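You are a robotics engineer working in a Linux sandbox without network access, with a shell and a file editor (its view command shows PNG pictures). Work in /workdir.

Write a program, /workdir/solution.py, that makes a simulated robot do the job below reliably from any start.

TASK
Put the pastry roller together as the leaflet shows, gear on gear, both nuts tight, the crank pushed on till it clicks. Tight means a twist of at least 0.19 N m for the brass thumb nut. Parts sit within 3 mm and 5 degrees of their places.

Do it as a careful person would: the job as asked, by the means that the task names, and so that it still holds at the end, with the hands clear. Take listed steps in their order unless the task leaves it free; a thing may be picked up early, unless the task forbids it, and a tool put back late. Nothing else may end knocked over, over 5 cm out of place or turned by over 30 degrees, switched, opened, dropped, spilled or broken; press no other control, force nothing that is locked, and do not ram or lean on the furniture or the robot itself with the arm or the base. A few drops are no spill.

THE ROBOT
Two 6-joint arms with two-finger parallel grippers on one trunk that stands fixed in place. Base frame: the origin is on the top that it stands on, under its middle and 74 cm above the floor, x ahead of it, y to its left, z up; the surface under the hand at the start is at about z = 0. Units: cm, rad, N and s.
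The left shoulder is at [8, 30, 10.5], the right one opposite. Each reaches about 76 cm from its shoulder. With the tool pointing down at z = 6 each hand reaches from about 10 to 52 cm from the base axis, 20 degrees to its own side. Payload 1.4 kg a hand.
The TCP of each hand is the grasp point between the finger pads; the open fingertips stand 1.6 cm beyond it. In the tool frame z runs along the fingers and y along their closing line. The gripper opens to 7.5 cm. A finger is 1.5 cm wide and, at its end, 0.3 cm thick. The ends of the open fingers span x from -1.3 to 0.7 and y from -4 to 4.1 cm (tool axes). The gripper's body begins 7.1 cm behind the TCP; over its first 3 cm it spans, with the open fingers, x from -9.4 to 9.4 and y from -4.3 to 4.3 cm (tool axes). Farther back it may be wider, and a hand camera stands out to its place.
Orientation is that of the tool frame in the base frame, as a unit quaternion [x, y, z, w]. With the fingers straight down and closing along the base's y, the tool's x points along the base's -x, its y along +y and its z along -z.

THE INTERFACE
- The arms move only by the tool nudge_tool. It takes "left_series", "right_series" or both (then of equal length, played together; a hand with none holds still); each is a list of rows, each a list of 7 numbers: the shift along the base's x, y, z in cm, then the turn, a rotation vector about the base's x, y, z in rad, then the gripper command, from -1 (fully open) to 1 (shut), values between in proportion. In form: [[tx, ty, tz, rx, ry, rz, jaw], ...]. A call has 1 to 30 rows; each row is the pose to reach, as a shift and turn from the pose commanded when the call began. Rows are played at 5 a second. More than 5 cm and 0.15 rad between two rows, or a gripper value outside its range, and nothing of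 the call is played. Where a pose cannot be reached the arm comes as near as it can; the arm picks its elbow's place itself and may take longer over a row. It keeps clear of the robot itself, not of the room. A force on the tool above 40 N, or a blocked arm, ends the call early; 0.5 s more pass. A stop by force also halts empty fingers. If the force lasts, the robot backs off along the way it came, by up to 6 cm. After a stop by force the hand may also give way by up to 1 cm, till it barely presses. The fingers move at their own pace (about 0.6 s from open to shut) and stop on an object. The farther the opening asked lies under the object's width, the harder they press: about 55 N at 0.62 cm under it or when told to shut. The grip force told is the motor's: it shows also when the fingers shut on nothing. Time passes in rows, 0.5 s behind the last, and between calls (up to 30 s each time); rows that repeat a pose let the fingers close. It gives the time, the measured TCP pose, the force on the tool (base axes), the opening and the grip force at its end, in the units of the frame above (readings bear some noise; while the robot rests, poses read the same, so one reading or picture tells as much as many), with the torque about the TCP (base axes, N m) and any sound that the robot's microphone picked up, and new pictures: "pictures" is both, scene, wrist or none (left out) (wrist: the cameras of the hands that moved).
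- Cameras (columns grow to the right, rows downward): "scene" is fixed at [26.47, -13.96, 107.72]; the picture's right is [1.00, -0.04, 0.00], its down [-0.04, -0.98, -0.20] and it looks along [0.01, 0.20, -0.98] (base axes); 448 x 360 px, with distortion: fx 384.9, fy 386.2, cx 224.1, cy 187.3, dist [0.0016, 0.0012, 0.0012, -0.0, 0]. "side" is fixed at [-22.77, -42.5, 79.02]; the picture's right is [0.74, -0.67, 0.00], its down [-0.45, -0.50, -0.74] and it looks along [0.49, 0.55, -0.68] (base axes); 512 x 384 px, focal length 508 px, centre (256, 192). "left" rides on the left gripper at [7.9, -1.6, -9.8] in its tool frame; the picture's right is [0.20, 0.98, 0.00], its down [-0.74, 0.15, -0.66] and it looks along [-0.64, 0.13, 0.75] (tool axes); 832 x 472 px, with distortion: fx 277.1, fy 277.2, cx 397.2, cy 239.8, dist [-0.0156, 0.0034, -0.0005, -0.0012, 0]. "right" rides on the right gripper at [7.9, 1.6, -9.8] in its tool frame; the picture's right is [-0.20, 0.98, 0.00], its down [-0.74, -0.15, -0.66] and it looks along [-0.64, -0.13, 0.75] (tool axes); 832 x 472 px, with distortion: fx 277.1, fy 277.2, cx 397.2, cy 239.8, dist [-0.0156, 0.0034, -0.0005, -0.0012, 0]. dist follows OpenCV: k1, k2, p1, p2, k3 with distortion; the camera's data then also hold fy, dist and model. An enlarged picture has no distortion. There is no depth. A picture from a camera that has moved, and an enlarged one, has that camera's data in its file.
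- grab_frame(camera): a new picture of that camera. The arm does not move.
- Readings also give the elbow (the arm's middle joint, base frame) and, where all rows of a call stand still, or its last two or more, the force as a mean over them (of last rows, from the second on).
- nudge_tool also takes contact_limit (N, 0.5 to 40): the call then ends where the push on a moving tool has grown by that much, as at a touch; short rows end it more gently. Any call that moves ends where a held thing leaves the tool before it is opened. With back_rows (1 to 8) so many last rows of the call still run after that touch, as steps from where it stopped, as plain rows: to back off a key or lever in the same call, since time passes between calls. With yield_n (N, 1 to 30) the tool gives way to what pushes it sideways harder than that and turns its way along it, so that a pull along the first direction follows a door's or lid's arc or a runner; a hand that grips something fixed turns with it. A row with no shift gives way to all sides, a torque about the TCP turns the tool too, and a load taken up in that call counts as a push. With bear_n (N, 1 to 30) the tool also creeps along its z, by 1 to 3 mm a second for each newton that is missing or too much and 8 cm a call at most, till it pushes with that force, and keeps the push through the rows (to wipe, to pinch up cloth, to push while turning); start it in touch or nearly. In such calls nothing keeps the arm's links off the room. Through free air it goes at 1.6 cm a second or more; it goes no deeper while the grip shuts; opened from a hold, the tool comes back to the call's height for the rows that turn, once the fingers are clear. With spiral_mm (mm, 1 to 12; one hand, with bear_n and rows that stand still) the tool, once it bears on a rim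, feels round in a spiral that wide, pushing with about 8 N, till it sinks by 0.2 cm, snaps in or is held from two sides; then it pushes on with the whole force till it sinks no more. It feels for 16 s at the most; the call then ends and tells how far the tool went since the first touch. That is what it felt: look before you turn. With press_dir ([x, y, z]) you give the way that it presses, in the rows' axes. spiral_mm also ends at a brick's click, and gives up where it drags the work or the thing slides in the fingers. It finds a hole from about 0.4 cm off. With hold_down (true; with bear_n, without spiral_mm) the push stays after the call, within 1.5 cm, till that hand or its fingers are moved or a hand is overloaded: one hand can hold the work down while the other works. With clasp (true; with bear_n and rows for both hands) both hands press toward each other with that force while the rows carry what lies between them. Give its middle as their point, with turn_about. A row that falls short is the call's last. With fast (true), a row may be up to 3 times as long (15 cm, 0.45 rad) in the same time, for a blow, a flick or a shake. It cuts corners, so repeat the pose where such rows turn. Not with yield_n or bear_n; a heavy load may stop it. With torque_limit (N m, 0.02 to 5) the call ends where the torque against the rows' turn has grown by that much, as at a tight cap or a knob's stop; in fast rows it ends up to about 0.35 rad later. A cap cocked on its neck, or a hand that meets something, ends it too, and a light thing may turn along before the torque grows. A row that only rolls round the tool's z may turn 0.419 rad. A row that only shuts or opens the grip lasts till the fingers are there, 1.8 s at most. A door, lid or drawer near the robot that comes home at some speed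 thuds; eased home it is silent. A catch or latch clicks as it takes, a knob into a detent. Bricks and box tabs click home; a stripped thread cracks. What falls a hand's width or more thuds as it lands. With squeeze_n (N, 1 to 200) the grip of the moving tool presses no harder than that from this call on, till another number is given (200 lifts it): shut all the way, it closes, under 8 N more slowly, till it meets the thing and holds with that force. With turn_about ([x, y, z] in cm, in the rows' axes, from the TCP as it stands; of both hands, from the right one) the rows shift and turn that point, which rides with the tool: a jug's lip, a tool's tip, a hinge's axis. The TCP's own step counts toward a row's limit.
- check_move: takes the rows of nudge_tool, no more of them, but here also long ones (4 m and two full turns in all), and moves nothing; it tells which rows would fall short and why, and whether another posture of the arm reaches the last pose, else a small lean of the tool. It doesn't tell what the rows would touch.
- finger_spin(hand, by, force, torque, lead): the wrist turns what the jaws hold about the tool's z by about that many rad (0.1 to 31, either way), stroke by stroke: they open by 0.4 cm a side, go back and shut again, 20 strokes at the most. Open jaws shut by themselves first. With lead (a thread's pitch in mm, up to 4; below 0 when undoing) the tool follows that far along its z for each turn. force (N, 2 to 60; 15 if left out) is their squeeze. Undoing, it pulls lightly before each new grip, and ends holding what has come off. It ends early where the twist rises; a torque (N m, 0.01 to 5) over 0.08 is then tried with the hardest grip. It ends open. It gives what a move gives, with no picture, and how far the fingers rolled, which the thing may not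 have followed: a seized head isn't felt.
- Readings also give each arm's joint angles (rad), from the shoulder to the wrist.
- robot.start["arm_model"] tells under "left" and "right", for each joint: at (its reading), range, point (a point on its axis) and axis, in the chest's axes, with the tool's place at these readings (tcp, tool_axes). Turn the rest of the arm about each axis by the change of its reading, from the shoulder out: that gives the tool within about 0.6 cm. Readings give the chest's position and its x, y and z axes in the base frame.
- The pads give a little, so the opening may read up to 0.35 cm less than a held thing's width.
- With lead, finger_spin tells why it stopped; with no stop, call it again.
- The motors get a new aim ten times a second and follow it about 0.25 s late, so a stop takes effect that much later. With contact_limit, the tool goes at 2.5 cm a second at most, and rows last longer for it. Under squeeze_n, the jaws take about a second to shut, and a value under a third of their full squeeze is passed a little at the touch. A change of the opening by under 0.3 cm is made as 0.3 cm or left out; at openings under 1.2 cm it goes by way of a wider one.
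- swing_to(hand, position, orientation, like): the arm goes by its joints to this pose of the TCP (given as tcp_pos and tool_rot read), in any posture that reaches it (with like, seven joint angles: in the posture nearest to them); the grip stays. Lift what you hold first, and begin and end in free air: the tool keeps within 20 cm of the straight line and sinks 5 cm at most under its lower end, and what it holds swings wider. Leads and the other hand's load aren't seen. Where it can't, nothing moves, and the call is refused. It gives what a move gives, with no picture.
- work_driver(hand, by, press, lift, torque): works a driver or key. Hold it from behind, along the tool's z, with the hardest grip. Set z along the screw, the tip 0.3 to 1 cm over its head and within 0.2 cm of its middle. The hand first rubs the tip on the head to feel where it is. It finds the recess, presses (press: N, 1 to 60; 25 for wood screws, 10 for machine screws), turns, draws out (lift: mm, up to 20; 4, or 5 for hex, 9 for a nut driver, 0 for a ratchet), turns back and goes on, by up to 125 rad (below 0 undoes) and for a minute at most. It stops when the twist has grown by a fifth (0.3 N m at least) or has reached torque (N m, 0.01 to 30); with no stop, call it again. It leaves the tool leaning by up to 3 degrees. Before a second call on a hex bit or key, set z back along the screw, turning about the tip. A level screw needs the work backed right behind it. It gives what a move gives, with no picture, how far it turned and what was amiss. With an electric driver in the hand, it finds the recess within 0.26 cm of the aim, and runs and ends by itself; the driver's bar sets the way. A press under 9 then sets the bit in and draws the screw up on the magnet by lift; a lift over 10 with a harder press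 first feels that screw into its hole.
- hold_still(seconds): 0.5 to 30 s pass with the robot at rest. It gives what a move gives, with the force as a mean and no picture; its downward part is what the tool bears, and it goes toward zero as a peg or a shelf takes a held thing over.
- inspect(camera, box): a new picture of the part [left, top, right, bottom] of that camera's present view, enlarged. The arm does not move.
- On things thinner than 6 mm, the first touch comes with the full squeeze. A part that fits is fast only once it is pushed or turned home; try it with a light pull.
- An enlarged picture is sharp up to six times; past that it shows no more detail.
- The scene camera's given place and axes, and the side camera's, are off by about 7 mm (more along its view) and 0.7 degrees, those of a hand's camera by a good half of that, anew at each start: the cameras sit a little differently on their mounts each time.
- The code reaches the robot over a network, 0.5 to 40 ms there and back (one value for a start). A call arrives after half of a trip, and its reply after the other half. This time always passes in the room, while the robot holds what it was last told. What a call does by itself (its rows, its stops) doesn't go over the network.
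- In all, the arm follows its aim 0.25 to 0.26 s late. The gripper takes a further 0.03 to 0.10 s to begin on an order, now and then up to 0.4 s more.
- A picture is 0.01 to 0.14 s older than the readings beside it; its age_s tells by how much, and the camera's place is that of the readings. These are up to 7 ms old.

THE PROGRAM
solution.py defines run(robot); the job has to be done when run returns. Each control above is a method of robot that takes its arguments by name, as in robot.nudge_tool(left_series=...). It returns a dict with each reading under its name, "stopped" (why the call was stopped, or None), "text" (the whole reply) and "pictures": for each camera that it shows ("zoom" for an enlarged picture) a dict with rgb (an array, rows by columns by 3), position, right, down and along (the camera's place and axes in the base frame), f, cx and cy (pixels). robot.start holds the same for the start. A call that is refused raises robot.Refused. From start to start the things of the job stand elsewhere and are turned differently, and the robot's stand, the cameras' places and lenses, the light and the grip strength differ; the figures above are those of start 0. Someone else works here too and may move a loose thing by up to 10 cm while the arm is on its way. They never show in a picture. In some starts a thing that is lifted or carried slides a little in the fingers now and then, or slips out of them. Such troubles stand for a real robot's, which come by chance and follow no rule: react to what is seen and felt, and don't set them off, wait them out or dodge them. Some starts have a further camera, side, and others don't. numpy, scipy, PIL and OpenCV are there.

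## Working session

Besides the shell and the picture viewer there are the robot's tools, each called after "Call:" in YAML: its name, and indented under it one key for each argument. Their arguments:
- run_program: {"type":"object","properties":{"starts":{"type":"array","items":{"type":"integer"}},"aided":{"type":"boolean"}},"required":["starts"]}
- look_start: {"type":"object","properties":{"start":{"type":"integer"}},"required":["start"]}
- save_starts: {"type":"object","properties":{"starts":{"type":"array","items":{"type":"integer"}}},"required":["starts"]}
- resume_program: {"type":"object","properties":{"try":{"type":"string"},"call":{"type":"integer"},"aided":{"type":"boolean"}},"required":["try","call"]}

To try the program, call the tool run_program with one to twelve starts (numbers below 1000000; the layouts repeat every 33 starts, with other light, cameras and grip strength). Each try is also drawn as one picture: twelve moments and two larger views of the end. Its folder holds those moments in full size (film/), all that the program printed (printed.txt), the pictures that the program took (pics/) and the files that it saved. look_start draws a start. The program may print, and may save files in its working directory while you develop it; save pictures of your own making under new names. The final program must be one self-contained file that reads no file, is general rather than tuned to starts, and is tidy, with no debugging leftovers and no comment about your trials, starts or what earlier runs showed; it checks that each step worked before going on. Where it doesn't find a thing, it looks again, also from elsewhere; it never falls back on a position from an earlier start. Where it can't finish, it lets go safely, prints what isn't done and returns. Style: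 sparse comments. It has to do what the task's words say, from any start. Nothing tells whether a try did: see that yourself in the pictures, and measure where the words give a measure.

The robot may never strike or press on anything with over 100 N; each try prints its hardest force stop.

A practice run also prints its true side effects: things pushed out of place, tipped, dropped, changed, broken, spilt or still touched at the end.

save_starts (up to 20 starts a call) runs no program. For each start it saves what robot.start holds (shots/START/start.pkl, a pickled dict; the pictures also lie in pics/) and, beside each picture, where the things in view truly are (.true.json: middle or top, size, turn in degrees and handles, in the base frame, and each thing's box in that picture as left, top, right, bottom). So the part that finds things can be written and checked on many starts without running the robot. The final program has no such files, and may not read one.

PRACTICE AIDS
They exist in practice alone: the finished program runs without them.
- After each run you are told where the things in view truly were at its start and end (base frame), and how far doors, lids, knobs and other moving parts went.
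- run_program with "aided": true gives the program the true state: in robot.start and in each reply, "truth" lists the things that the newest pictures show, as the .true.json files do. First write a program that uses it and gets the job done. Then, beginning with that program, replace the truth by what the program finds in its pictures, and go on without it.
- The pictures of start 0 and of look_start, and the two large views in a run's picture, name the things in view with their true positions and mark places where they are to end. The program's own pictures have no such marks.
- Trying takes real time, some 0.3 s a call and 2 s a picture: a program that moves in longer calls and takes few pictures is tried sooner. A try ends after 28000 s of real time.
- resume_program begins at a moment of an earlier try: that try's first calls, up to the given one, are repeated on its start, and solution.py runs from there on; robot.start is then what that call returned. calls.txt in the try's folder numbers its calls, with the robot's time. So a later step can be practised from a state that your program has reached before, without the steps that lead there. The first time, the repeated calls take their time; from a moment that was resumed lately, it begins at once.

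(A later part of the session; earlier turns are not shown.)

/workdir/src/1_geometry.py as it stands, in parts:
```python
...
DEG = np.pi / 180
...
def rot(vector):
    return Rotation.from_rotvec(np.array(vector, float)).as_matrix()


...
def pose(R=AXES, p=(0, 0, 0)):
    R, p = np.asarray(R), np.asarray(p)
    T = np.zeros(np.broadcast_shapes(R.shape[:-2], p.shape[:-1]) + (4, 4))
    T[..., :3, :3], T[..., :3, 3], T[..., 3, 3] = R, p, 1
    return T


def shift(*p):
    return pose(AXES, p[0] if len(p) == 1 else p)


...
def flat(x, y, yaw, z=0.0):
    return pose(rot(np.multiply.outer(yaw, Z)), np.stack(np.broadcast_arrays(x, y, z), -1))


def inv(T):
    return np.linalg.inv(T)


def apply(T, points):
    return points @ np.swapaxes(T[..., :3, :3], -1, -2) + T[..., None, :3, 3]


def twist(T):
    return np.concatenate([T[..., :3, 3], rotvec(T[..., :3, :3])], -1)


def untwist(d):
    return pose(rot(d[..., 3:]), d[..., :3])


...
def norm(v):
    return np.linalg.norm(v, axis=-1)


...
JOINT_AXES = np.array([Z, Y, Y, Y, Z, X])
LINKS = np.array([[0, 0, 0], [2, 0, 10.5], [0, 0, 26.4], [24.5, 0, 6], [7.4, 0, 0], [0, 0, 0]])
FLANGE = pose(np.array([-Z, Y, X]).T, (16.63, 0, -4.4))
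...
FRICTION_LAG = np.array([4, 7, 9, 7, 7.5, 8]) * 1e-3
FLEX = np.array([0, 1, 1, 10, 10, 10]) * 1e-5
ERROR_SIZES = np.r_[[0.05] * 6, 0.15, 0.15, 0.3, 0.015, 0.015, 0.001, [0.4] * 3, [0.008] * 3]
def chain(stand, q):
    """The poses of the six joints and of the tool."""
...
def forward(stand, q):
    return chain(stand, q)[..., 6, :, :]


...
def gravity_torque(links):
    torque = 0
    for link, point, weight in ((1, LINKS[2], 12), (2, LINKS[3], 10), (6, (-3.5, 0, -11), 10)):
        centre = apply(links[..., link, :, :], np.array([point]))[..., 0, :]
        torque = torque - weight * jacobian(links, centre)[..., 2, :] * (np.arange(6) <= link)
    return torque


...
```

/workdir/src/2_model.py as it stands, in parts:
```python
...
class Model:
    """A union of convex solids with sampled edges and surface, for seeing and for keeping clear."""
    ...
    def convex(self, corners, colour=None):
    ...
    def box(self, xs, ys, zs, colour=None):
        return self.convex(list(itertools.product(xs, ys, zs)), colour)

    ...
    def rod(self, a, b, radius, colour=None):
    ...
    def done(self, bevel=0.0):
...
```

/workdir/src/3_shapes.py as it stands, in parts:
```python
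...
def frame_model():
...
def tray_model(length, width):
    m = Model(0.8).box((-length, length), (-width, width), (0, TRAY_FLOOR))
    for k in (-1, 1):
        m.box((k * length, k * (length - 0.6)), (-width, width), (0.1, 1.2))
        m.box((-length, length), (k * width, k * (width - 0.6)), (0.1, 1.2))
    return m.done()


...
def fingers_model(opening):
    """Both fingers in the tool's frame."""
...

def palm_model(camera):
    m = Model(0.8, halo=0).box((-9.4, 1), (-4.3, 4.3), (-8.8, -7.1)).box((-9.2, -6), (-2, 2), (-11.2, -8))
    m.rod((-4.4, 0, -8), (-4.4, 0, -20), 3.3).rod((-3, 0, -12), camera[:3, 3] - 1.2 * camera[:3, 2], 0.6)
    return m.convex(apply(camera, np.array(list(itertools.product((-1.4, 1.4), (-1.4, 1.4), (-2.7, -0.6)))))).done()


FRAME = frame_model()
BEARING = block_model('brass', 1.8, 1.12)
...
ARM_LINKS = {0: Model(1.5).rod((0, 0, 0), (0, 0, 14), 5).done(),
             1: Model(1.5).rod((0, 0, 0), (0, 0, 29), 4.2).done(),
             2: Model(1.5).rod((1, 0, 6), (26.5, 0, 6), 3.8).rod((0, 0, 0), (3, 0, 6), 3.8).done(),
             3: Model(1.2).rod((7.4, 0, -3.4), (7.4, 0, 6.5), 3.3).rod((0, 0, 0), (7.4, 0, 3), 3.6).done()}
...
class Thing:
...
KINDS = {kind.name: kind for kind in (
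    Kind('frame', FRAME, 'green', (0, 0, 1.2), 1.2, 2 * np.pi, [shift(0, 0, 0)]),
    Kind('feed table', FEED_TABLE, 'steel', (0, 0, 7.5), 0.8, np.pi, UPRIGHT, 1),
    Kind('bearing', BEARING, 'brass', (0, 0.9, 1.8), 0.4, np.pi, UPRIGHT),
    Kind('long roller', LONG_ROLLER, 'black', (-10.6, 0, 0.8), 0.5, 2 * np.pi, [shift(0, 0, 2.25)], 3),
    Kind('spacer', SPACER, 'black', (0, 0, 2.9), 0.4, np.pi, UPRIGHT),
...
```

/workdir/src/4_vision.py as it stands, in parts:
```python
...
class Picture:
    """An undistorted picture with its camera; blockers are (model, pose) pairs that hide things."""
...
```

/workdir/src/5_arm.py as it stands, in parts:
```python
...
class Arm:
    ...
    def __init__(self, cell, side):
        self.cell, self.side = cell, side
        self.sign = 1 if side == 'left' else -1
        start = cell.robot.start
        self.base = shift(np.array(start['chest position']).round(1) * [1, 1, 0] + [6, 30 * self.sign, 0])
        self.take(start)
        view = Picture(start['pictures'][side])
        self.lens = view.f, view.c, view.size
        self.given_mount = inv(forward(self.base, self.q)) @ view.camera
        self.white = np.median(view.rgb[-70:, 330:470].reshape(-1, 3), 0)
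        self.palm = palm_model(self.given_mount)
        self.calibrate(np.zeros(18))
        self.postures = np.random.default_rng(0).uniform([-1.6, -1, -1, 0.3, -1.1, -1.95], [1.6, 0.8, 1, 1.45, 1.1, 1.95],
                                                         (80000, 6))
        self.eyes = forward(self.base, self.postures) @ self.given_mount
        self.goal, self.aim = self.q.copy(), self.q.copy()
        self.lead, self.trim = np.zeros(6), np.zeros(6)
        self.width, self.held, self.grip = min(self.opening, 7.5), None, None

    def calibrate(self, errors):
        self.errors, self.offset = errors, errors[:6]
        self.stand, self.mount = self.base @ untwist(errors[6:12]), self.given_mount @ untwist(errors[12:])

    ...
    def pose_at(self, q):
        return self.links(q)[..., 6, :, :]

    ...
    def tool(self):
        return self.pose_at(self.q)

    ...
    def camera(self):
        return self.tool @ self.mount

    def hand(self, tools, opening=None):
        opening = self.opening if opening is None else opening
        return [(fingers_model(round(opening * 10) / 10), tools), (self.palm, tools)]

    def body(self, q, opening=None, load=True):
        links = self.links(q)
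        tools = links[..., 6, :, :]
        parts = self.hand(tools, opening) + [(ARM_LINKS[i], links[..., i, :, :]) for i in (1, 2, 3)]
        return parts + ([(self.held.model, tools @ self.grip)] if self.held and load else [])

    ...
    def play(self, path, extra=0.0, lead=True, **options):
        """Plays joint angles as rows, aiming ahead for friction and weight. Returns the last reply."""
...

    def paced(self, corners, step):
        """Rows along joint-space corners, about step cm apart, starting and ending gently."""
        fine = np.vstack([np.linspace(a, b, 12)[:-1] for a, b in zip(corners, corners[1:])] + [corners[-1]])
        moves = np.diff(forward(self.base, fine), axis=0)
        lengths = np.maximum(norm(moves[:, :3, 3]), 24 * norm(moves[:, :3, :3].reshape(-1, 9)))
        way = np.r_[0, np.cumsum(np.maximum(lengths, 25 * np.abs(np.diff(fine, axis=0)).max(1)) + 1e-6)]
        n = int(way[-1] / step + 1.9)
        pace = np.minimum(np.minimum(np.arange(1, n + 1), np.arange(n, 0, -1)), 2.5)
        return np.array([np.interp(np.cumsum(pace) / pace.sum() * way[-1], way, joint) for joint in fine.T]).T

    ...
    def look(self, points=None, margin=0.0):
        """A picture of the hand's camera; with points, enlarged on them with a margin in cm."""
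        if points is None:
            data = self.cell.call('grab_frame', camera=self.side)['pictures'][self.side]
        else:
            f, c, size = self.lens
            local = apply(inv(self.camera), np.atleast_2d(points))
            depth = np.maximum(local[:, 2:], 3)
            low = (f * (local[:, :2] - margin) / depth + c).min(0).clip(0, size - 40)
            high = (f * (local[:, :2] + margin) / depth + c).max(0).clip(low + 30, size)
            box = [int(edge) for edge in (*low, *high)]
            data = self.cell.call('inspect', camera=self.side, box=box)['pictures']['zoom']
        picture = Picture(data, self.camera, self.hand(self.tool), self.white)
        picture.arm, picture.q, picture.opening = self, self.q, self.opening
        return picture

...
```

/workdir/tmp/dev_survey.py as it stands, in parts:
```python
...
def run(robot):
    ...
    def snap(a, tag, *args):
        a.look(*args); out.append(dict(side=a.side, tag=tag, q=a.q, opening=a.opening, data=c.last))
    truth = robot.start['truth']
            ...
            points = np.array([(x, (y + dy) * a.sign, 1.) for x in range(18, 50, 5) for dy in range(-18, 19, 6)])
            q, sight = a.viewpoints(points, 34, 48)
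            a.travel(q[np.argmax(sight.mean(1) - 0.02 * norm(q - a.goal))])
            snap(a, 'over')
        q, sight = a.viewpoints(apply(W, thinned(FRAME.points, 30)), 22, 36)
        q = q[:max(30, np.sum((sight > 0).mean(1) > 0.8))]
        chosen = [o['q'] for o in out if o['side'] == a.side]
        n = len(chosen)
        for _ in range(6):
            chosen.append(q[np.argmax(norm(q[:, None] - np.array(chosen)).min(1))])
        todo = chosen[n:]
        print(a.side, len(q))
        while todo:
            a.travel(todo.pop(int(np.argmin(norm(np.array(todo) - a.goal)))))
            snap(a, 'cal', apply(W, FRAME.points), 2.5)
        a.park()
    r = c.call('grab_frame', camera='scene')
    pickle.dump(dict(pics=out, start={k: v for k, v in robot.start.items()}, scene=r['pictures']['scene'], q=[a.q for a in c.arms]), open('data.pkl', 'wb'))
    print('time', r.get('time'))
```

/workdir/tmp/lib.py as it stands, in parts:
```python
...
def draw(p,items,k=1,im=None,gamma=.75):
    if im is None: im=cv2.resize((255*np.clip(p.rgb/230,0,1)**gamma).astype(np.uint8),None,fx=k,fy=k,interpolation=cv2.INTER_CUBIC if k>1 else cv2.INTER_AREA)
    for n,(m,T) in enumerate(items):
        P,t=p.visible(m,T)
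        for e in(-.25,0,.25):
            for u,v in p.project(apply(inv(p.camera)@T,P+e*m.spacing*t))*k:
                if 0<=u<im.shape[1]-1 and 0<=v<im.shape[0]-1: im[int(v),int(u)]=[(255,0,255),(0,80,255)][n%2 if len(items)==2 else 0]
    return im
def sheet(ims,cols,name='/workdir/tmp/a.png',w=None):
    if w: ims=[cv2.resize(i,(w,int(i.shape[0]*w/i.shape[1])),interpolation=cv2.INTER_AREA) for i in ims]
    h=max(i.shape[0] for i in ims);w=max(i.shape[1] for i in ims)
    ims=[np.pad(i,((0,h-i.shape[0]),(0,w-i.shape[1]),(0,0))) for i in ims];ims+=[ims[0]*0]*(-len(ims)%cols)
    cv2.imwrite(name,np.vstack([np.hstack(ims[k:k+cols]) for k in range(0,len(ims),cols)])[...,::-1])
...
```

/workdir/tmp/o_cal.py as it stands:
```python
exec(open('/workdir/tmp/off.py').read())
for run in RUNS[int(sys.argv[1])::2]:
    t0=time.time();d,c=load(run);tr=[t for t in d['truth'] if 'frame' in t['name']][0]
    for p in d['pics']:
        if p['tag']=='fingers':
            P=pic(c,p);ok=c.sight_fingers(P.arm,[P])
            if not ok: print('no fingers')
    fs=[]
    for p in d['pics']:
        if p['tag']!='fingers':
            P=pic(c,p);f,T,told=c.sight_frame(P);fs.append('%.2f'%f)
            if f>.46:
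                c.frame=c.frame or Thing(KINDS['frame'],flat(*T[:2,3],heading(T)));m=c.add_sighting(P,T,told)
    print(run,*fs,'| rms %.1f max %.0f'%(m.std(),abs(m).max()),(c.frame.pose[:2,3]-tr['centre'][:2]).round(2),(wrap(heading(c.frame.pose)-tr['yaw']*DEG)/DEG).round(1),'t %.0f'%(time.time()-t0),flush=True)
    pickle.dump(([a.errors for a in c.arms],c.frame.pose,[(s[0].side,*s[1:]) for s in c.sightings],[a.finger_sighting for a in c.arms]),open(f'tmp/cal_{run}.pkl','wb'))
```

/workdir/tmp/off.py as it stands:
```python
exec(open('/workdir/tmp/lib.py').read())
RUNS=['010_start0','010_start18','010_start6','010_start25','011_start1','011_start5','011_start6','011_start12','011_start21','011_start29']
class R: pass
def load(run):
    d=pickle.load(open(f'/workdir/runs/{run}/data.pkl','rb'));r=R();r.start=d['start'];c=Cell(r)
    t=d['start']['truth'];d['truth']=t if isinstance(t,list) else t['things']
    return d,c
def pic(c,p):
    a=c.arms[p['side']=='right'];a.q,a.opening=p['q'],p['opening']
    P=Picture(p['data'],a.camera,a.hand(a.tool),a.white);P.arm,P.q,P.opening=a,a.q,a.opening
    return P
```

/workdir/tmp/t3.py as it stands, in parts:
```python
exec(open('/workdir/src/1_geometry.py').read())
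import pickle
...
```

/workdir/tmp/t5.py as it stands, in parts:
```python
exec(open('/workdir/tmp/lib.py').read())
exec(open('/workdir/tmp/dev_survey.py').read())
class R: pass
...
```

```bash
cd /workdir && python - <<'E'
s=open('src/3_shapes.py').read()
a=s.index("def palm_model");b=s.index("FRAME = frame_model()")
s=s[:a]+'''def camera_model(mount):
    m = Model(0.8).rod((-3, 0, -12), mount[:3, 3] - 1.2 * mount[:3, 2], 0.6)
    return m.convex(apply(mount, np.array(list(itertools.product((-1.4, 1.4), (-1.4, 1.4), (-2.7, 0)))))).done()


PALM = Model(0.8, halo=0.4).box((-9.4, 1), (-4.3, 4.3), (-8.8, -7.1)).box((-9.2, -6), (-2, 2), (-11.2, -8))
PALM.rod((-4.4, 0, -8), (-4.4, 0, -20), 3.3).done()
'''+s[b:]
open('src/3_shapes.py','w').write(s)
s=open('src/5_arm.py').read()
s=s.replace("self.palm = palm_model(self.given_mount)","self.housing = camera_model(self.given_mount)")
s=s.replace("tools), (self.palm, tools)]","tools), (PALM, tools), (self.housing, tools)]")
s=s.replace("self.hand(self.tool), self.white)","self.hand(self.tool)[:2], self.white)")
open('src/5_arm.py','w').write(s)
E
sed -i 's/a.hand(a.tool),a.white/a.hand(a.tool)[:2],a.white/' tmp/off.py
export OMP_NUM_THREADS=1; python tmp/o_cal.py 0 & python tmp/o_cal.py 1; wait
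cat > tmp/o2.py <<'E'
exec(open('/workdir/tmp/off.py').read())
for run in RUNS[5:7]:
    d,c=load(run);E,W,S,F=pickle.load(open(f'tmp/cal_{run}.pkl','rb'))
    for a,e,f in zip(c.arms,E,F):
        a.calibrate(e);print(a.side,(e/ERROR_SIZES).round(1),'fing',(f[1]@twist(inv(a.mount@f[0]))).round(1))
        for side,q,seen,w in S:
            if side==a.side:
                off=twist(inv(a.pose_at(q)@a.mount@seen)@W);print('  ',q.round(1),(off*[10,10,10,57,57,57]).round(1),(w@off).round(0))
E
python tmp/o2.py
```

```text
010_start0 0.53 0.28 0.53 0.51 0.54 0.52 0.12 0.57 0.52 0.14 0.15 0.55 0.62 0.60 0.55 0.54 0.56 0.57 | rms 2.8 max 14 [0.24 0.62] 0.5 t 18
010_start18 0.29 0.20 0.15 0.58 0.48 0.56 0.60 0.59 0.53 0.64 0.61 0.64 0.53 0.57 0.54 0.56 0.54 0.58 | rms 2.1 max 14 [-0.13  0.73] 0.9 t 19
010_start6 0.68 0.68 0.60 0.53 0.58 0.52 0.66 0.50 0.63 0.10 0.13 0.30 0.22 0.17 0.21 0.21 0.19 0.63 | rms 2.7 max 16 [ 0.84 -0.09] -0.3 t 18
010_start25 0.64 0.57 0.56 0.55 0.55 0.50 0.54 0.64 0.62 0.56 0.34 0.50 0.53 0.60 0.57 0.58 0.54 0.55 | rms 2.0 max 11 [-0.46  0.92] 2.0 t 21
011_start1 0.16 0.57 0.54 0.48 0.50 0.56 0.51 0.57 0.56 0.15 0.15 0.61 0.61 0.62 0.63 0.55 0.59 0.68 | rms 2.5 max 16 [-0.61  0.09] 0.3 t 19
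011_start5 0.00 0.22 0.42 0.32 0.48 0.56 0.53 0.61 0.55 0.56 0.49 0.47 0.49 0.55 0.51 0.52 0.56 0.60 | rms 3.5 max 24 [1.07 0.3 ] 0.6 t 20
011_start6 0.21 0.37 0.57 0.64 0.50 0.56 0.60 0.57 0.58 0.20 0.22 0.47 0.63 0.55 0.62 0.64 0.59 0.63 | rms 3.4 max 25 [1.01 0.96] 1.3 t 19
011_start12 0.00 0.20 0.54 0.59 0.60 0.57 0.57 0.58 0.51 0.62 0.56 0.54 0.54 0.50 0.55 0.52 0.55 0.56 | rms 2.5 max 18 [-0.25  0.3 ] 1.0 t 18
011_start21 0.17 0.54 0.51 0.56 0.62 0.64 0.56 0.53 0.55 0.18 0.21 0.58 0.62 0.59 0.58 0.59 0.60 0.58 | rms 2.4 max 13 [-1.3   0.38] 0.9 t 19
011_start29 0.00 0.16 0.52 0.55 0.52 0.49 0.51 0.56 0.61 0.55 0.45 0.48 0.54 0.58 0.59 0.58 0.56 0.51 | rms 1.7 max 7 [0.65 0.58] 1.9 t 20
left [-0.1 -0.2  0.  -1.2  0.7  0.4  0.   0.2 -0.7  0.4 -0.7 -0.  -0.4  0.7  2.9 -0.1 -1.5  0. ] fing [-0.2  0.4  7.1 -0.2 -0.  -0.8]
   [-0.9  0.8 -0.9  1.3 -1.1 -0.3] [ 0.1  0.1 -0.1  0.   0.   0.4] [ 0.  0. -0.  0.  0.  4.]
   [-1.4  0.4 -0.4  1.3 -0.1  0.3] [ 0.1 -0.1 -0.2 -0.  -0.1  0.1] [-0. -0. -1. -0. -1.  1.]
   [-1.2  0.3 -0.1  0.6  0.6  0.9] [-0.1 -1.8 -0.   0.   0.  -0.4] [-1. -8. -0.  0.  1. -4.]
   [-1.5  0.4 -0.5  1.1  0.5  1.7] [ 3.5  1.6  0.2 -0.1 -0.2 -0. ] [16.  8.  1. -1. -2. -0.]
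   [-1.3  0.4 -0.1  0.4  0.6 -1.8] [-0.2 -0.   0.3  0.1  0.6 -0.1] [ 0. -0.  0.  1.  6. -1.]
right [ 0.2  0.1  0.4 -1.4 -0.2  1.2 -0.  -0.2  1.2  0.4 -0.8  0.   0.7 -0.  -0.4  0.   0.2 -0.7] fing [-1.4  0.5  0.4  0.3 -1.1  0. ]
   [-1.5 -0.3  0.5  1.3  0.8  1.4] [-0.9 -0.6  1.3  0.1  0.   0.2] [-5.  1.  4.  1. -0.  1.]
   [-0.3 -0.2 -0.2  1.4  0.2  1.9] [ 0.4 -2.5 -0.6 -0.6 -0.4 -0.3] [ 1. -7. -1. -4. -2. -2.]
   [ 0.8 -0.2 -0.1  1.1 -0.   1.7] [ 0.1 -2.   0.6  0.  -0.1 -0.3] [-0. -8.  1. -0. -1. -3.]
   [ 0.7 -0.9  0.8  0.7 -0.4  1.8] [-0.9  0.6  2.5  0.5 -0.2  0.2] [-2.  2.  8.  5. -2.  3.]
   [-0.  -0.5  0.7  0.8  0.8  0.9] [ 0.3 -0.  -0.2 -0.  -0.2  0.1] [ 1. -0. -1. -0. -2.  1.]
   [ 1.1 -0.3  0.4  1.4 -0.6  0.1] [-0.2 -2.1 -0.4  0.   0.2 -0. ] [ 0. -9. -2.  1.  2. -0.]
   [ 1.3  0.4  0.1  1.4 -0.9 -1.5] [-0.2  0.1  0.1 -0.2  0.3 -0.5] [ 0.  0. -1. -1.  3. -5.]
   [ 1.5 -0.9  0.8  1.  -0.9 -1.7] [ 5.1  0.2  0.6  0.3  0.4 -0.4] [24.  0.  1.  3.  4. -4.]
   [ 0.2 -0.2  0.3  1.4  0.3 -1.8] [-0.  -1.6  0.1 -0.1  0.1  0.2] [-0. -7.  1. -1.  1.  2.]
left [ 0.7 -0.1 -0.  -0.7 -0.1 -0.7  0.1  0.7 -1.1 -0.2 -0.6  0.  -1.  -0.   1.1 -0.2  0.4 -0.4] fing [-1.   0.3  3.2  1.  -0.  -0.6]
   [-0.7 -0.2 -0.2  1.2 -0.3 -1.3] [ 0.3  0.2  0.1 -0.1 -0.1  0.1] [ 1.  1.  0. -0. -1.  1.]
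   [-0.8 -0.4  0.7  0.6  0.7 -1.9] [ 0.  -0.   0.   0.1 -0.  -0.1] [ 0. -0.  0.  1. -0. -1.]
   [ 0.5 -0.7  1.   0.4 -0.6 -1.7] [-0.2 -0.3  0.2  0.2 -0.2 -0.1] [-1. -2.  1.  2. -2. -1.]
   [-0.1  0.1  0.   1.4 -0.3  1.2] [-0.   2.2 -0.1  0.   0.   0.1] [-0. 10. -1.  0.  0.  1.]
   [-0.9  0.5 -0.1  1.3  0.8  1.6] [ 0.2  0.3 -0.1 -0.1  0.   0. ] [ 1.  2. -1. -1.  0.  0.]
   [-0.9  0.4 -0.   1.4  1.   0.3] [-1.2 -0.7 -0.4 -0.1 -0.  -0.3] [-6. -3. -1. -1. -0. -3.]
   [-1.5 -0.8  1.   0.6  1.1  1.9] [-0.   0.1  0.3  0.   0.1  0.1] [0. 0. 1. 0. 1. 1.]
right [ 0.6  0.1 -0.  -2.1 -0.4 -0.3 -0.1 -0.7  0.1  1.  -0.3  0.   0.1 -0.2 -0.1  0.5  0.7 -0.1] fing [-0.1 -0.5 -5.4  0.2 -0.7  0.3]
   [ 0.8 -0.2 -0.1  1.1 -0.   1.7] [ 1.   5.9  0.5 -0.8  1.7 -0.5] [ 1. 25.  1. -1.  3. -4.]
   [ 1.   0.2 -0.   0.6  0.4  0.6] [-0.3 -1.5  0.3 -0.   0.1 -0.2] [-0. -7.  1. -0.  1. -2.]
   [ 1.   0.8 -0.9  0.9  0.2  1.3] [-3.1  2.5  2.8  0.1 -0.1  0.3] [-13.  10.  10.   1.  -1.   3.]
   [ 0.8  0.8 -0.8  1.2  1.   0.2] [-0.2  0.1 -0.2 -0.3  0.4  0.6] [ 0.  1. -1. -2.  3.  6.]
   [ 1.3  0.6 -0.5  1.3 -1.   0.2] [ 0.3  0.  -0.2 -0.  -0.1 -0.1] [ 1. -0. -1. -0. -1. -1.]
   [ 1.4  0.7 -0.9  1.2 -0.5 -1.6] [ 1.6 -0.3  0.1  0.1 -0.  -0. ] [ 8. -2. -0.  1. -0. -0.]
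   [ 1.3 -0.1  0.4  0.8 -0.4 -1.9] [-0.   2.1  0.1  0.1  0.1  0.3] [-1.  9. -0.  0.  1.  3.]
```

```bash
cd /workdir && cat > tmp/o3.py <<'E'
exec(open('/workdir/tmp/off.py').read())
d,c=load(RUNS[5])
print(d['pics'][0]['data'].keys(),d['start']['chest position'],d['start']['chest axes'])
for p in d['pics'][10:]:
    a=c.arms[p['side']=='right'];C=Picture(p['data']).camera
    print(p['tag'],p['data'].get('age_s'),(twist(inv(forward(a.base,p['q'])@a.given_mount)@C)*[10,10,10,57,57,57]).round(2),p['data']['rgb'].shape,round(p['data']['f']))
def fk2(B,q,E):
    T=B
    for i in range(6): T=T@untwist(E[i])@pose(rot(q[...,i,None]*JOINT_AXES[i]),LINKS[i])
    return T@FLANGE
for run in RUNS[4:]:
  d,c=load(run);E0,W,S,F=pickle.load(open(f'tmp/cal_{run}.pkl','rb'))
  for a,e0,fin in zip(c.arms,E0,F):
    own=[s[1:] for s in S if s[0]==a.side];Q,Ts,Wt=map(np.array,zip(*own));tau=gravity_torque(chain(a.base,Q));out=[]
    allq=[p['q'] for p in d['pics'] if p['side']==a.side];dirs=np.array([np.sign(q-allq[np.argmin(norm(allq-q))-1]) for q in Q])
    for mode in('none','len','axes','gain','flex','grav','dir'):
        sd=np.zeros((6,6));sd[0]=[0,0,.3,.015,.015,0]
        if mode=='len': sd[1:,:3]=.2
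        if mode=='axes': sd[1:,3:]=.01
        B={'gain':.02*(Q-Q.mean(0)),'flex':FLEX*tau,'grav':.01*np.tanh(tau/3),'dir':.005*dirs}.get(mode,0*Q)
        def f(x):
            M=a.given_mount@untwist(x[6:12]);e=twist(inv(fk2(a.base,Q+x[:6]+FLEX*tau+x[15:21]*B,x[21:].reshape(6,6)*sd)@M@Ts)@W@flat(*x[12:15]))
            return np.r_[np.einsum('nij,nj->ni',Wt,e).ravel(),fin[1]@twist(inv(M@fin[0])),x[:6]/.05,x[6:9]/.4,x[9:12]/.008,x[12:14]/2,x[14]/.05,x[15:]]
        s=least_squares(f,np.r_[e0[:6],e0[12:],np.zeros(45)],loss='soft_l1',x_scale='jac',max_nfev=20);out.append('%s %.0f'%(mode,s.cost))
    print(run,a.side,len(Q),*out,flush=True)
E
python tmp/o3.py
```

```text
dict_keys(['position', 'right', 'down', 'along', 'f', 'cx', 'cy', 'age_s', 'rgb']) [-0.0, -0.01, 10.5] [[1.0, 0.0, 0.0], [0.0, 1.0, 0.0], [0.0, 0.0, 1.0]]
fingers 0.033 [-0.02 -0.16  0.26 -0.05  0.01 -0.08] (474, 832, 3) 700
over 0.029 [-0.    0.1   0.15  0.02  0.15 -0.  ] (472, 832, 3) 277
over 0.035 [ 0.01 -0.43  0.17 -0.05  0.11 -0.03] (472, 832, 3) 277
over 0.047 [ 0.18  0.09  0.   -0.02 -0.01 -0.1 ] (472, 832, 3) 277
cal 0.048 [-0.5  -0.36  0.24 -0.02  0.05 -0.06] (474, 832, 3) 444
cal 0.037 [-0.14 -0.14  0.33  0.02  0.05 -0.01] (474, 832, 3) 364
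cal 0.036 [ 0.11  0.05  0.22  0.05  0.03 -0.01] (474, 832, 3) 390
cal 0.017 [-0.05 -0.58  0.22 -0.08  0.13  0.04] (474, 832, 3) 353
cal 0.039 [ 0.02 -0.53  0.12 -0.01  0.08 -0.03] (474, 832, 3) 362
cal 0.048 [ 0.04 -0.1   0.22  0.01  0.09 -0.04] (474, 832, 3) 383
011_start1 left 8 none 56 len 52 axes 46 gain 51 flex 54 grav 54 dir 31
011_start1 right 7 none 51 len 44 axes 21 gain 43 flex 45 grav 43 dir 32
011_start5 left 5 none 55 len 49 axes 25 gain 47 flex 52 grav 55 dir 18
011_start5 right 9 none 107 len 91 axes 79 gain 79 flex 86 grav 69 dir 57
011_start6 left 7 none 36 len 28 axes 27 gain 29 flex 31 grav 32 dir 18
011_start6 right 7 none 99 len 68 axes 80 gain 56 flex 81 grav 89 dir 40
011_start12 left 7 none 61 len 51 axes 49 gain 43 flex 51 grav 46 dir 27
011_start12 right 9 none 56 len 51 axes 40 gain 41 flex 50 grav 45 dir 44
011_start21 left 8 none 64 len 44 axes 39 gain 43 flex 53 grav 55 dir 37
011_start21 right 7 none 45 len 34 axes 29 gain 35 flex 38 grav 34 dir 21
011_start29 left 7 none 37 len 21 axes 33 gain 34 flex 29 grav 34 dir 21
011_start29 right 8 none 42 len 35 axes 36 gain 36 flex 39 grav 37 dir 30
```

```bash
cd /workdir && cat > tmp/o3.py <<'E'
exec(open('/workdir/tmp/off.py').read())
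for run in RUNS[int(sys.argv[1])::2]:
  d,c=load(run);E0,W,S,F=pickle.load(open(f'tmp/cal_{run}.pkl','rb'))
  for a,e0,fin in zip(c.arms,E0,F):
    own=[s[1:] for s in S if s[0]==a.side]
    if len(own)<7: continue
    Q,Ts,Wt=map(np.array,zip(*own));tau=gravity_torque(chain(a.base,Q));out=[]
    allq=[np.array([0.8*a.sign,-0.55,0.1,1.45,0,0])]+[p['q'] for p in d['pics'] if p['side']==a.side];dirs=np.array([np.clip((q-allq[np.argmin(norm(allq-q))-1])/.03,-1,1) for q in Q])
    def f(x):
        M=a.given_mount@untwist(x[6:12]);e=twist(inv(forward(a.base@untwist(x[21:27]*[0,0,.3,.015,.015,0]),Q+x[:6]+FLEX*tau*(1+x[27:33])+x[15:21]*.005*dirs)@M@Ts)@W@flat(*x[12:15]))
        return np.r_[np.einsum('nij,nj->ni',Wt,e).ravel(),fin[1]@twist(inv(M@fin[0])),x[:6]/.05,x[6:9]/.4,x[9:12]/.008,x[12:14]/2,x[14]/.05,x[15:]]
    s=least_squares(f,np.r_[e0[:6],e0[12:],np.zeros(21)],loss='soft_l1',x_scale='jac',max_nfev=20)
    print(run,a.side[0],len(Q),'%.0f'%s.cost,'dir mrad',(s.x[15:21]*5).round(1),'flex',(1+s.x[28:33]).round(1),flush=True)
E
python tmp/o3.py 0 & python tmp/o3.py 1; wait
```

```text
010_start18 r 9 28 dir mrad [-3.   0.3  0.4 -1.4 -0.7 -1.5] flex [ 1.   0.3 -0.   1.7  0.3]
010_start0 l 7 17 dir mrad [-1.9 -0.3 -0.7 -0.5  0.3 -0.3] flex [0.9 1.2 0.5 1.8 1.1]
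010_start0 r 7 10 dir mrad [-2.5 -0.4 -0.9 -0.1  0.6 -0.5] flex [0.7 1.7 0.4 1.6 0.7]
010_start25 l 9 20 dir mrad [-2.5 -0.5  0.4  0.2 -0.3  0.1] flex [1.  0.9 0.5 1.5 0.6]
010_start25 r 8 18 dir mrad [-2.5 -1.6 -0.5  0.5 -0.2 -0.5] flex [0.5 0.9 0.4 1.4 0.8]
010_start6 l 9 31 dir mrad [-1.4 -1.3 -0.9 -1.1  0.2 -0.6] flex [3.3 0.9 0.3 1.5 0.6]
011_start1 l 8 24 dir mrad [-3.2 -1.5 -0.6 -0.8 -0.3  0.3] flex [ 0.5 -1.8  0.5  1.3  0.6]
011_start5 r 9 51 dir mrad [-4.5  5.1 -0.7 -1.8 -2.3 -1.3] flex [0.6 1.7 0.4 1.2 1. ]
011_start1 r 7 30 dir mrad [-2.7 -1.  -0.8  0.3  0.2  0.5] flex [0.7 1.2 0.7 1.2 0.5]
011_start12 l 7 15 dir mrad [-3.1 -0.1  0.9  0.3  0.1 -0. ] flex [-0.1  0.7  0.8  1.   0.8]
011_start6 l 7 16 dir mrad [-2.6 -1.5 -1.4  1.4 -0.3 -0. ] flex [1.1 1.4 1.4 1.5 1.2]
011_start12 r 9 35 dir mrad [-2.7  0.3 -1.8 -1.4 -1.  -1.4] flex [1.5 0.8 0.5 1.3 1.1]
011_start6 r 7 40 dir mrad [-3.2 -1.5 -2.2  0.5  0.2 -0.2] flex [0.5 1.8 0.6 0.7 0.3]
011_start29 l 7 18 dir mrad [-1.2  0.1  0.   0.2  0.2 -1. ] flex [ 1.   1.1 -0.   0.8  0.9]
011_start29 r 8 26 dir mrad [-2.9  0.8 -0.5 -2.1 -1.  -1.1] flex [ 0.8  0.5  0.5  1.2 -0.1]
011_start21 l 8 25 dir mrad [-3.2 -0.5  0.6 -2.5  1.  -0.7] flex [ 0.4  1.6  0.4  1.5 -0. ]
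011_start21 r 7 17 dir mrad [-3.7 -1.  -1.2  0.2 -0.7 -0.9] flex [ 0.7 -0.3  1.2  1.7  1. ]
```

```bash
cd /workdir && python - <<'E'
s=open('src/5_arm.py').read()
s=s.replace('''    def paced(self''','''    def settle(self, q=None, extra=0.0):
        """Comes to rest with a dying tremble, which centres the joints in their friction and backlash."""
        q = self.goal if q is None else q
        swing = np.linspace(FRICTION_LAG + [0.007, 0, 0, 0.002, 0.006, 0.006], 0.5 * FRICTION_LAG, 17)
        swing *= np.cos(np.arange(17) * np.pi / 2)[:, None]
        return self.play([q] * 19, extra + np.pad(swing, ((1, 1), (0, 0))), lead=False)

    def paced(self''')
open('src/5_arm.py','w').write(s)
s=open('src/1_geometry.py').read()
s=s.replace("FLEX = np.array([0, 1, 1, 10, 10, 10]) * 1e-5","FLEX = np.array([0, 0.8, 1, 5, 14, 7]) * 1e-5")
open('src/1_geometry.py','w').write(s)
s=open('tmp/dev_survey.py').read()
s=s.replace("        a.look(*args);","        if tag != 'fingers': a.settle()\n        a.look(*args);").replace("q=a.q, opening","q=a.q, goal=a.goal, opening")
s=s.replace("for _ in range(6):","for _ in range(9):").replace("    print('time', r.get('time'))\n","").replace("        print(a.side, len(q))\n","")
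open('tmp/dev_survey.py','w').write(s)
E
cat src/[1-5]_*.py tmp/dev_survey.py > solution.py
```

```text
(no output)
```

Call:
run_program:
  starts: [5,6]
  aided: true

```text
start 5: the program ran to its end; ended at 219 s after 85 calls; force stops 0; side effects: none; picture: runs/012_start5/film.png
truly, at the start (base frame, cm): dough roller frame middle [27.8, -20.5, 7.8], turned -38.0 degrees; brass bearing middle [23.8, 14.4, 1.3], turned -92.0 degrees; brass bearing middle [30.6, 14.1, 1.3], turned -92.0 degrees; spacer block middle [23.5, 8.0, 2.3], turned -92.0 degrees; spacer block middle [30.3, 7.7, 2.3], turned -92.0 degrees; pressure block middle [23.2, 1.6, 1.1], turned -92.0 degrees; pressure block middle [30.0, 1.4, 1.1], turned -92.0 degrees; long-axle roller middle [31.4, -52.0, 2.3], turned -176.0 degrees; short-axle roller middle [24.3, -51.3, 2.3], turned -177.0 degrees; feed table middle [41.5, -45.9, 4.2], turned -86.0 degrees; cheek cap middle [41.3, 13.9, 1.0], turned -92.0 degrees; cheek cap middle [41.0, 8.1, 1.0], turned -92.0 degrees; crank middle [41.6, -58.9, 1.5], turned 4.0 degrees; brass thumb nut middle [37.2, 1.4, 1.2], turned -92.0 degrees; brass thumb nut middle [43.7, 1.2, 1.2], turned -92.0 degrees; roller leaflet middle [60.2, -19.4, 13.3], turned -90.0 degrees
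truly, at the end (base frame, cm): dough roller frame middle [27.8, -20.5, 7.8], turned -38.0 degrees; brass bearing middle [23.8, 14.4, 1.3], turned -92.0 degrees; brass bearing middle [30.6, 14.1, 1.3], turned -92.0 degrees; spacer block middle [23.5, 8.0, 2.3], turned -92.0 degrees; spacer block middle [30.3, 7.7, 2.3], turned -92.0 degrees; pressure block middle [23.2, 1.6, 1.1], turned -92.0 degrees; pressure block middle [30.0, 1.4, 1.1], turned -92.0 degrees; long-axle roller middle [31.4, -52.0, 2.3], turned -176.0 degrees; short-axle roller middle [24.3, -51.3, 2.3], turned -177.0 degrees; feed table middle [41.5, -45.9, 4.2], turned -86.0 degrees; cheek cap middle [41.3, 13.9, 1.0], turned -92.0 degrees; cheek cap middle [41.0, 8.1, 1.0], turned -92.0 degrees; crank middle [41.6, -58.9, 1.5], turned 4.0 degrees; brass thumb nut middle [37.2, 1.4, 1.2], turned -92.0 degrees; brass thumb nut middle [43.7, 1.2, 1.2], turned -92.0 degrees; cream tray middle [33.4, -51.9, 0.6], turned -86.0 degrees

start 6: the program ran to its end; ended at 212 s after 83 calls; force stops 0; side effects: none; picture: runs/012_start6/film.png
truly, at the start (base frame, cm): dough roller frame middle [35.9, 18.8, 7.8], turned 19.0 degrees; brass bearing middle [24.0, 53.4, 1.3], turned -90.0 degrees; brass bearing middle [30.8, 53.4, 1.3], turned -90.0 degrees; spacer block middle [24.0, 47.0, 2.3], turned -90.0 degrees; spacer block middle [30.8, 47.0, 2.3], turned -90.0 degrees; pressure block middle [24.0, 40.6, 1.1], turned -90.0 degrees; pressure block middle [30.8, 40.6, 1.1], turned -90.0 degrees; long-axle roller middle [30.9, -11.9, 2.3], turned -176.0 degrees; short-axle roller middle [23.8, -11.2, 2.3], turned -175.0 degrees; feed table middle [42.4, -3.3, 4.2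], turned -104.0 degrees; cheek cap middle [41.5, 53.6, 1.0], turned -90.0 degrees; cheek cap middle [41.5, 47.8, 1.0], turned -90.0 degrees; crank middle [41.1, -18.6, 1.5], turned 4.0 degrees; brass thumb nut middle [38.0, 41.0, 1.2], turned -90.0 degrees; brass thumb nut middle [44.5, 41.0, 1.2], turned -90.0 degrees; cream tray middle [32.9, -11.7, 0.6], turned -86.0 degrees
truly, at the end (base frame, cm): dough roller frame middle [35.9, 18.8, 7.8], turned 19.0 degrees; brass bearing middle [24.0, 53.4, 1.3], turned -90.0 degrees; brass bearing middle [30.8, 53.4, 1.3], turned -90.0 degrees; spacer block middle [24.0, 47.0, 2.3], turned -90.0 degrees; spacer block middle [30.8, 47.0, 2.3], turned -90.0 degrees; pressure block middle [24.0, 40.6, 1.1], turned -90.0 degrees; pressure block middle [30.8, 40.6, 1.1], turned -90.0 degrees; long-axle roller middle [30.9, -11.9, 2.3], turned -176.0 degrees; short-axle roller middle [23.8, -11.2, 2.3], turned -175.0 degrees; feed table middle [42.4, -3.3, 4.2], turned -104.0 degrees; cheek cap middle [41.5, 53.6, 1.0], turned -90.0 degrees; cheek cap middle [41.5, 47.8, 1.0], turned -90.0 degrees; crank middle [41.1, -18.6, 1.5], turned 4.0 degrees; brass thumb nut middle [38.0, 41.0, 1.2], turned -90.0 degrees; brass thumb nut middle [44.5, 41.0, 1.2], turned -90.0 degrees; yellow t-shirt middle [21.2, -40.0, 2.2], its own corners (two of the hem, then the upper outer ends) [[16.1, -42.3, 0.3], [21.6, -39.4, 0.2], [24.4, -46.2, 0.1], [16.8, -28.5, 0.2]], the middle of its top edge [25.7, -36.5, 0.2], 22% lying open
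```

```bash
cd /workdir && sed -i "s/^RUNS=.*/RUNS=['012_start5','012_start6']/" tmp/off.py && export OMP_NUM_THREADS=1; python tmp/o_cal.py 0 & python tmp/o_cal.py 1; wait; python tmp/o3.py 0 & python tmp/o3.py 1; wait; sed -i 's/RUNS\[5:7\]/RUNS[:1]/' tmp/o2.py; python tmp/o2.py
```

```text
012_start5 0.00 0.19 0.50 0.56 0.27 0.49 0.58 0.50 0.59 0.52 0.54 0.58 0.56 0.51 0.48 0.49 0.55 0.56 0.53 0.52 0.60 0.55 0.50 0.59 | rms 3.1 max 21 [1.09 0.35] 0.3 t 25
012_start6 0.21 0.46 0.56 0.60 0.57 0.58 0.52 0.58 0.61 0.57 0.63 0.49 0.15 0.21 0.64 0.62 0.63 0.54 0.63 0.62 0.58 0.60 0.63 0.63 | rms 2.1 max 13 [0.99 0.55] 0.8 t 26
012_start5 l 9 53 dir mrad [-2.1 -0.3 -1.1 -1.4 -1.2  0.6] flex [0.6 1.1 0.9 0.5 0.9]
012_start6 l 10 40 dir mrad [ 0.4  1.4  0.6 -0.2  1.5  0.1] flex [1.1 2.5 1.7 1.2 1.1]
012_start5 r 12 85 dir mrad [ 0.3  4.  -1.2 -1.6  0.3  0.5] flex [1.3 2.9 0.6 1.1 0.6]
012_start6 r 10 54 dir mrad [-1.  -1.3 -0.1  0.3 -1.2 -0.6] flex [1.6 0.7 0.8 1.  0.6]
left [-0.1  0.1 -0.2 -0.9  0.6  0.6  0.  -0.2 -1.2 -0.4 -0.7 -0.  -0.7  0.6  3.1  0.  -0.3 -0. ] fing [-1.1  0.2  3.8  0.5 -0.1 -0. ]
   [-0.7 -0.2 -0.2  1.2 -0.3 -1.3] [ 0.5  0.2 -0.7  0.   0.1  0. ] [ 1.  1. -1.  0.  1.  0.]
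   [-0.7  0.7 -0.5  1.4 -0.7 -1.9] [ 0.2 -0.1  0.3  0.  -0.  -0. ] [ 1. -0.  1.  0. -0. -0.]
   [-0.9  0.8 -0.9  1.3 -1.1 -0.3] [ 0.7 -0.3 -0.6 -0.1 -0.3  0.3] [ 2. -1. -2. -1. -2.  3.]
   [-1.4  0.4 -0.4  1.3 -0.1  0.3] [-0.1 -0.  -0.4 -0.1 -0.  -0.1] [-1. -0. -2. -1. -0. -1.]
   [-1.4  0.7 -0.9  1.3  0.1 -0.8] [-0.6  0.7  0.1  0.   0.1  0.1] [-2.  3.  0.  1.  1.  1.]
   [-1.4  0.6 -0.4  0.7  0.9 -1.9] [ 0.  -0.3  0.4  0.3 -0.  -0.2] [-0. -2.  2.  2.  0. -2.]
   [-1.4  0.1  0.2  0.3  0.4 -1.3] [-0.5 -0.1  0.2 -0.   0.1  0.1] [-2. -0.  1.  0.  1.  1.]
   [-1.2  0.3 -0.1  0.6  0.6  0.9] [ 0.   0.   0.  -0.1 -0.1 -0.2] [ 0.  0. -0. -0. -0. -2.]
   [-1.5  0.5 -0.5  1.1  0.5  1.7] [ 3.6  4.5 -0.3  0.1 -0.1  0.2] [16. 21. -1.  1. -1.  2.]
right [ 0.1  0.1 -0.3 -0.9 -0.2  1.2 -0.   0.2 -1.   0.3 -0.9  0.   0.5 -0.2 -0.5 -0.2  0.6 -0.7] fing [-8.3 -0.1  0.4  0.4 -1.   0.3]
   [-1.5 -0.3  0.5  1.3  0.9  1.4] [-1.6  0.5  0.3  0.3  0.   0.1] [-7.  2.  1.  2. -0.  1.]
   [-0.4 -0.3 -0.2  1.4  0.2  1.9] [ 0.1 -1.8 -0.2 -0.6  0.1  0. ] [ 0. -5.  0. -4.  0.  0.]
   [ 0.8 -0.2 -0.1  1.1 -0.   1.7] [ 0.2  0.   0.2 -0.2 -0.1  0. ] [ 1.  0.  1. -1. -0.  0.]
   [ 0.7 -0.9  0.8  0.7 -0.4  1.8] [-0.3  1.1  1.3  0.3  0.   0. ] [-0.  4.  4.  3.  0.  0.]
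   [-0.5 -1.   0.9  0.7  0.8  1.8] [ 1.8 -0.1  0.1 -0.1 -0.6 -0.2] [ 7. -0.  1. -0. -5. -3.]
   [-0.  -0.5  0.7  0.8  0.8  0.9] [-0.  -0.1 -1.5 -0.2  0.   0.1] [-1. -1. -5. -1. -0.  1.]
   [-0.9  0.   0.4  1.4  1.1  0.6] [ 0.2  0.  -0.1 -0.  -0.4  0.1] [ 1.  0. -1.  0. -4.  1.]
   [ 1.1 -0.3  0.4  1.4 -0.6  0.1] [ 0.1 -0.2 -0.6  0.  -0.   0.1] [ 0. -1. -2. -0. -0.  1.]
   [ 0.7 -0.8  0.8  1.  -0.4 -0.9] [ 0.2  0.2 -0.1  0.2 -0.1  0. ] [ 1.  0. -0.  1. -1.  0.]
   [ 1.5 -0.9  0.8  1.  -0.9 -1.7] [ 3.1  3.5  0.2  0.5  0.1 -0.2] [14. 15.  0.  5.  2. -2.]
   [ 1.3  0.4  0.1  1.4 -0.9 -1.5] [-0.6  0.3 -0.9  0.   0.2 -0.1] [-3.  2. -4.  0.  2. -1.]
   [ 0.3  0.2 -0.1  1.3 -0.1 -1.5] [-0.2 -0.5  0.4 -0.2  0.1 -0.1] [-1. -2.  2. -2.  1. -1.]
```

```bash
cd /workdir && cat > tmp/o4.py <<'E'
exec(open('/workdir/tmp/off.py').read())
run=RUNS[0];d,c=load(run);E,W,S,F=pickle.load(open(f'tmp/cal_{run}.pkl','rb'));ims=[]
for a,e,f in zip(c.arms,E,F):
    a.calibrate(e);print(twist(inv(a.mount@f[0]))*[10,10,10,57,57,57],np.sqrt(np.diag(inv(f[1].T@f[1])))*[10,10,10,57,57,57])
for p in d['pics']:
    if p['tag']=='cal' and abs(p['q'][0])>1.45 and p['q'][0]*(1 if p['side']=='right' else -1)>0:
        P=pic(c,p);print(p['q'],p['q']-p['goal'],P.arm.tool[:3,3],P.camera[:3,3]);s=[s for s in S if norm(s[1]-p['q'])<1e-6][0]
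        ims.append(draw(P,[(FRAME,P.camera@s[2])]))
    if p['tag']=='fingers':
        P=pic(c,p);P.blockers=[];ims.append(draw(P,[(fingers_model(7.5),P.arm.tool)]))
sheet(ims,2,w=700)
E
python tmp/o4.py
```

```text
[-0.399  0.064  1.195  0.084 -0.02  -0.029] [0.209 0.312 0.355 0.502 0.453 0.605]
[-1.261  0.04   0.197  0.148 -0.432  0.172] [0.276 0.276 0.415 0.406 0.441 0.597]
[-1.475  0.452 -0.474  1.113  0.497  1.734] [ 0.088 -0.029  0.066 -0.039  0.011 -0.108] [ 22.113 -17.251  23.951] [ 23.041 -11.3    33.647]
[ 1.472 -0.876  0.81   0.957 -0.882 -1.741] [-0.003 -0.005  0.003  0.001  0.004 -0.001] [ 22.703 -15.784  24.554] [ 19.241 -24.617  33.204]
```

View /workdir/tmp/a.png

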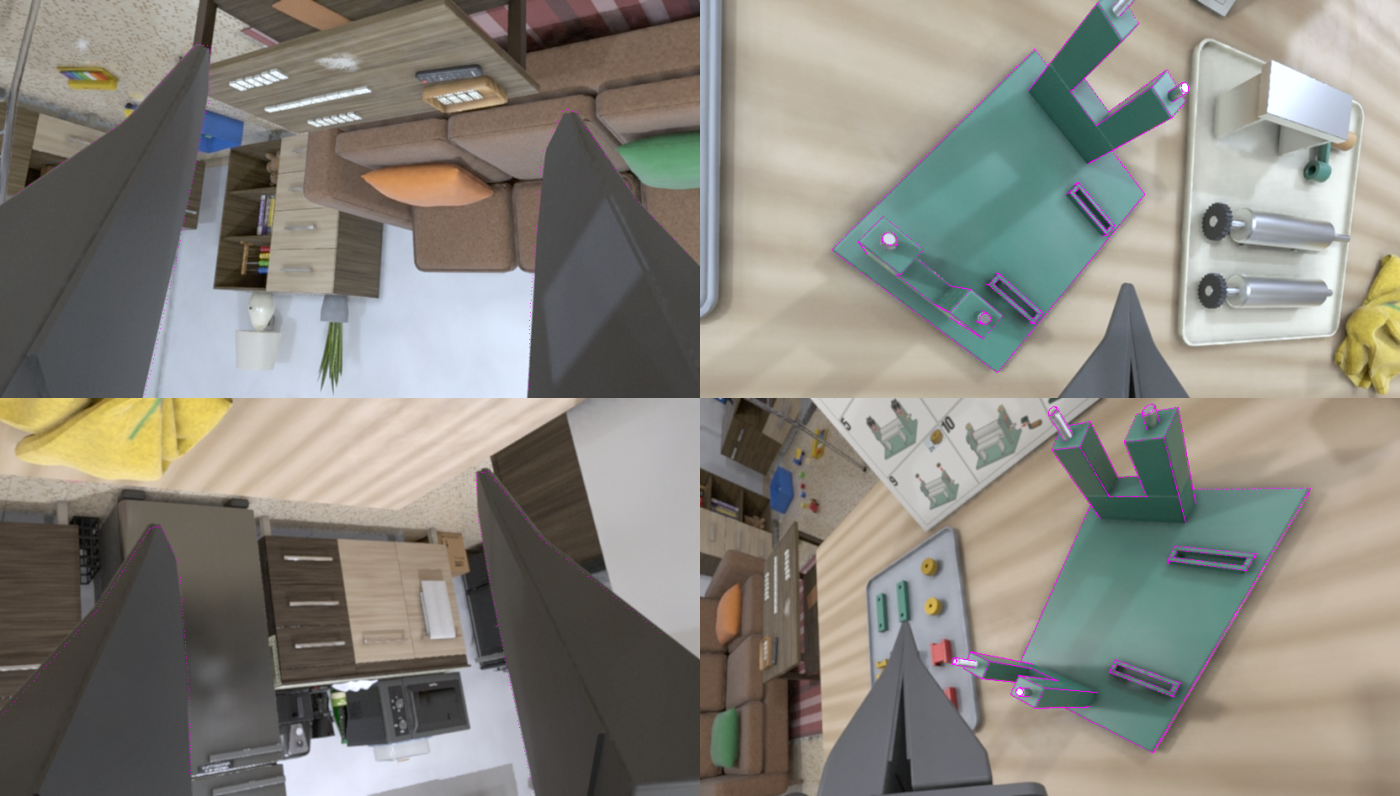

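```bash
cd /workdir && sed -i "s/^RUNS=.*/RUNS=['010_start0','010_start18','010_start6','010_start25','011_start1','011_start5','011_start6','011_start12','011_start21','011_start29','012_start5','012_start6']/" tmp/off.py && cat >> tmp/off.py <<'E'
def loadcal(run):
    d,c=load(run);E,W,S,F=pickle.load(open(f'/workdir/tmp/cal_{run}.pkl','rb'))
    for a,e in zip(c.arms,E): a.calibrate(e)
    c.frame=Thing(KINDS['frame'],W);tr=[t for t in d['truth'] if 'frame' in t['name']][0]
    d['fix']=W@inv(flat(*tr['centre'][:2],tr['yaw']*DEG))
    return d,c,[pic(c,p) for p in d['pics'] if p['tag']=='over']
E
cat > tmp/o5.py <<'E'
exec(open('/workdir/tmp/off.py').read())
d,c,ov=loadcal('011_start29');ims=[]
pole=Model(.3).rod((0,0,0),(0,0,4),4.5).rod((0,0,4),(0,0,60),2).done()
leaf=Model(.3).convex([(x,y,z) for y in(-21,21) for x,z in((-9.65,0),(9.65,0),(9,26.5))]).done()
items=[(pole,shift(0,0,0)),(leaf,d['fix']@shift(60,-20,0)),(tray_model(15,11),d['fix']@shift(34.5,7,0)),(tray_model(15,14),d['fix']@flat(31.7,-49.8,-12*DEG))]
for P in (ov[2],ov[5]): ims.append(draw(P,items))
for a,q in zip(c.arms,d['q']): a.q=q
S=Picture(d['scene']);ims.append(draw(S,items+[x for a in c.arms for x in a.body(a.q)+[(ARM_LINKS[0],a.stand)]],k=1.5))
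d,c=load('010_start0');S=Picture(d['start']['pictures']['side']);ims.append(draw(S,items[:1]+[(leaf,shift(60,10,0))]+[x for a in c.arms for x in a.body(a.q)+[(ARM_LINKS[0],a.stand)]],k=1.5))
sheet(ims,2)
E
python tmp/o5.py
```

```text
(no output)
```

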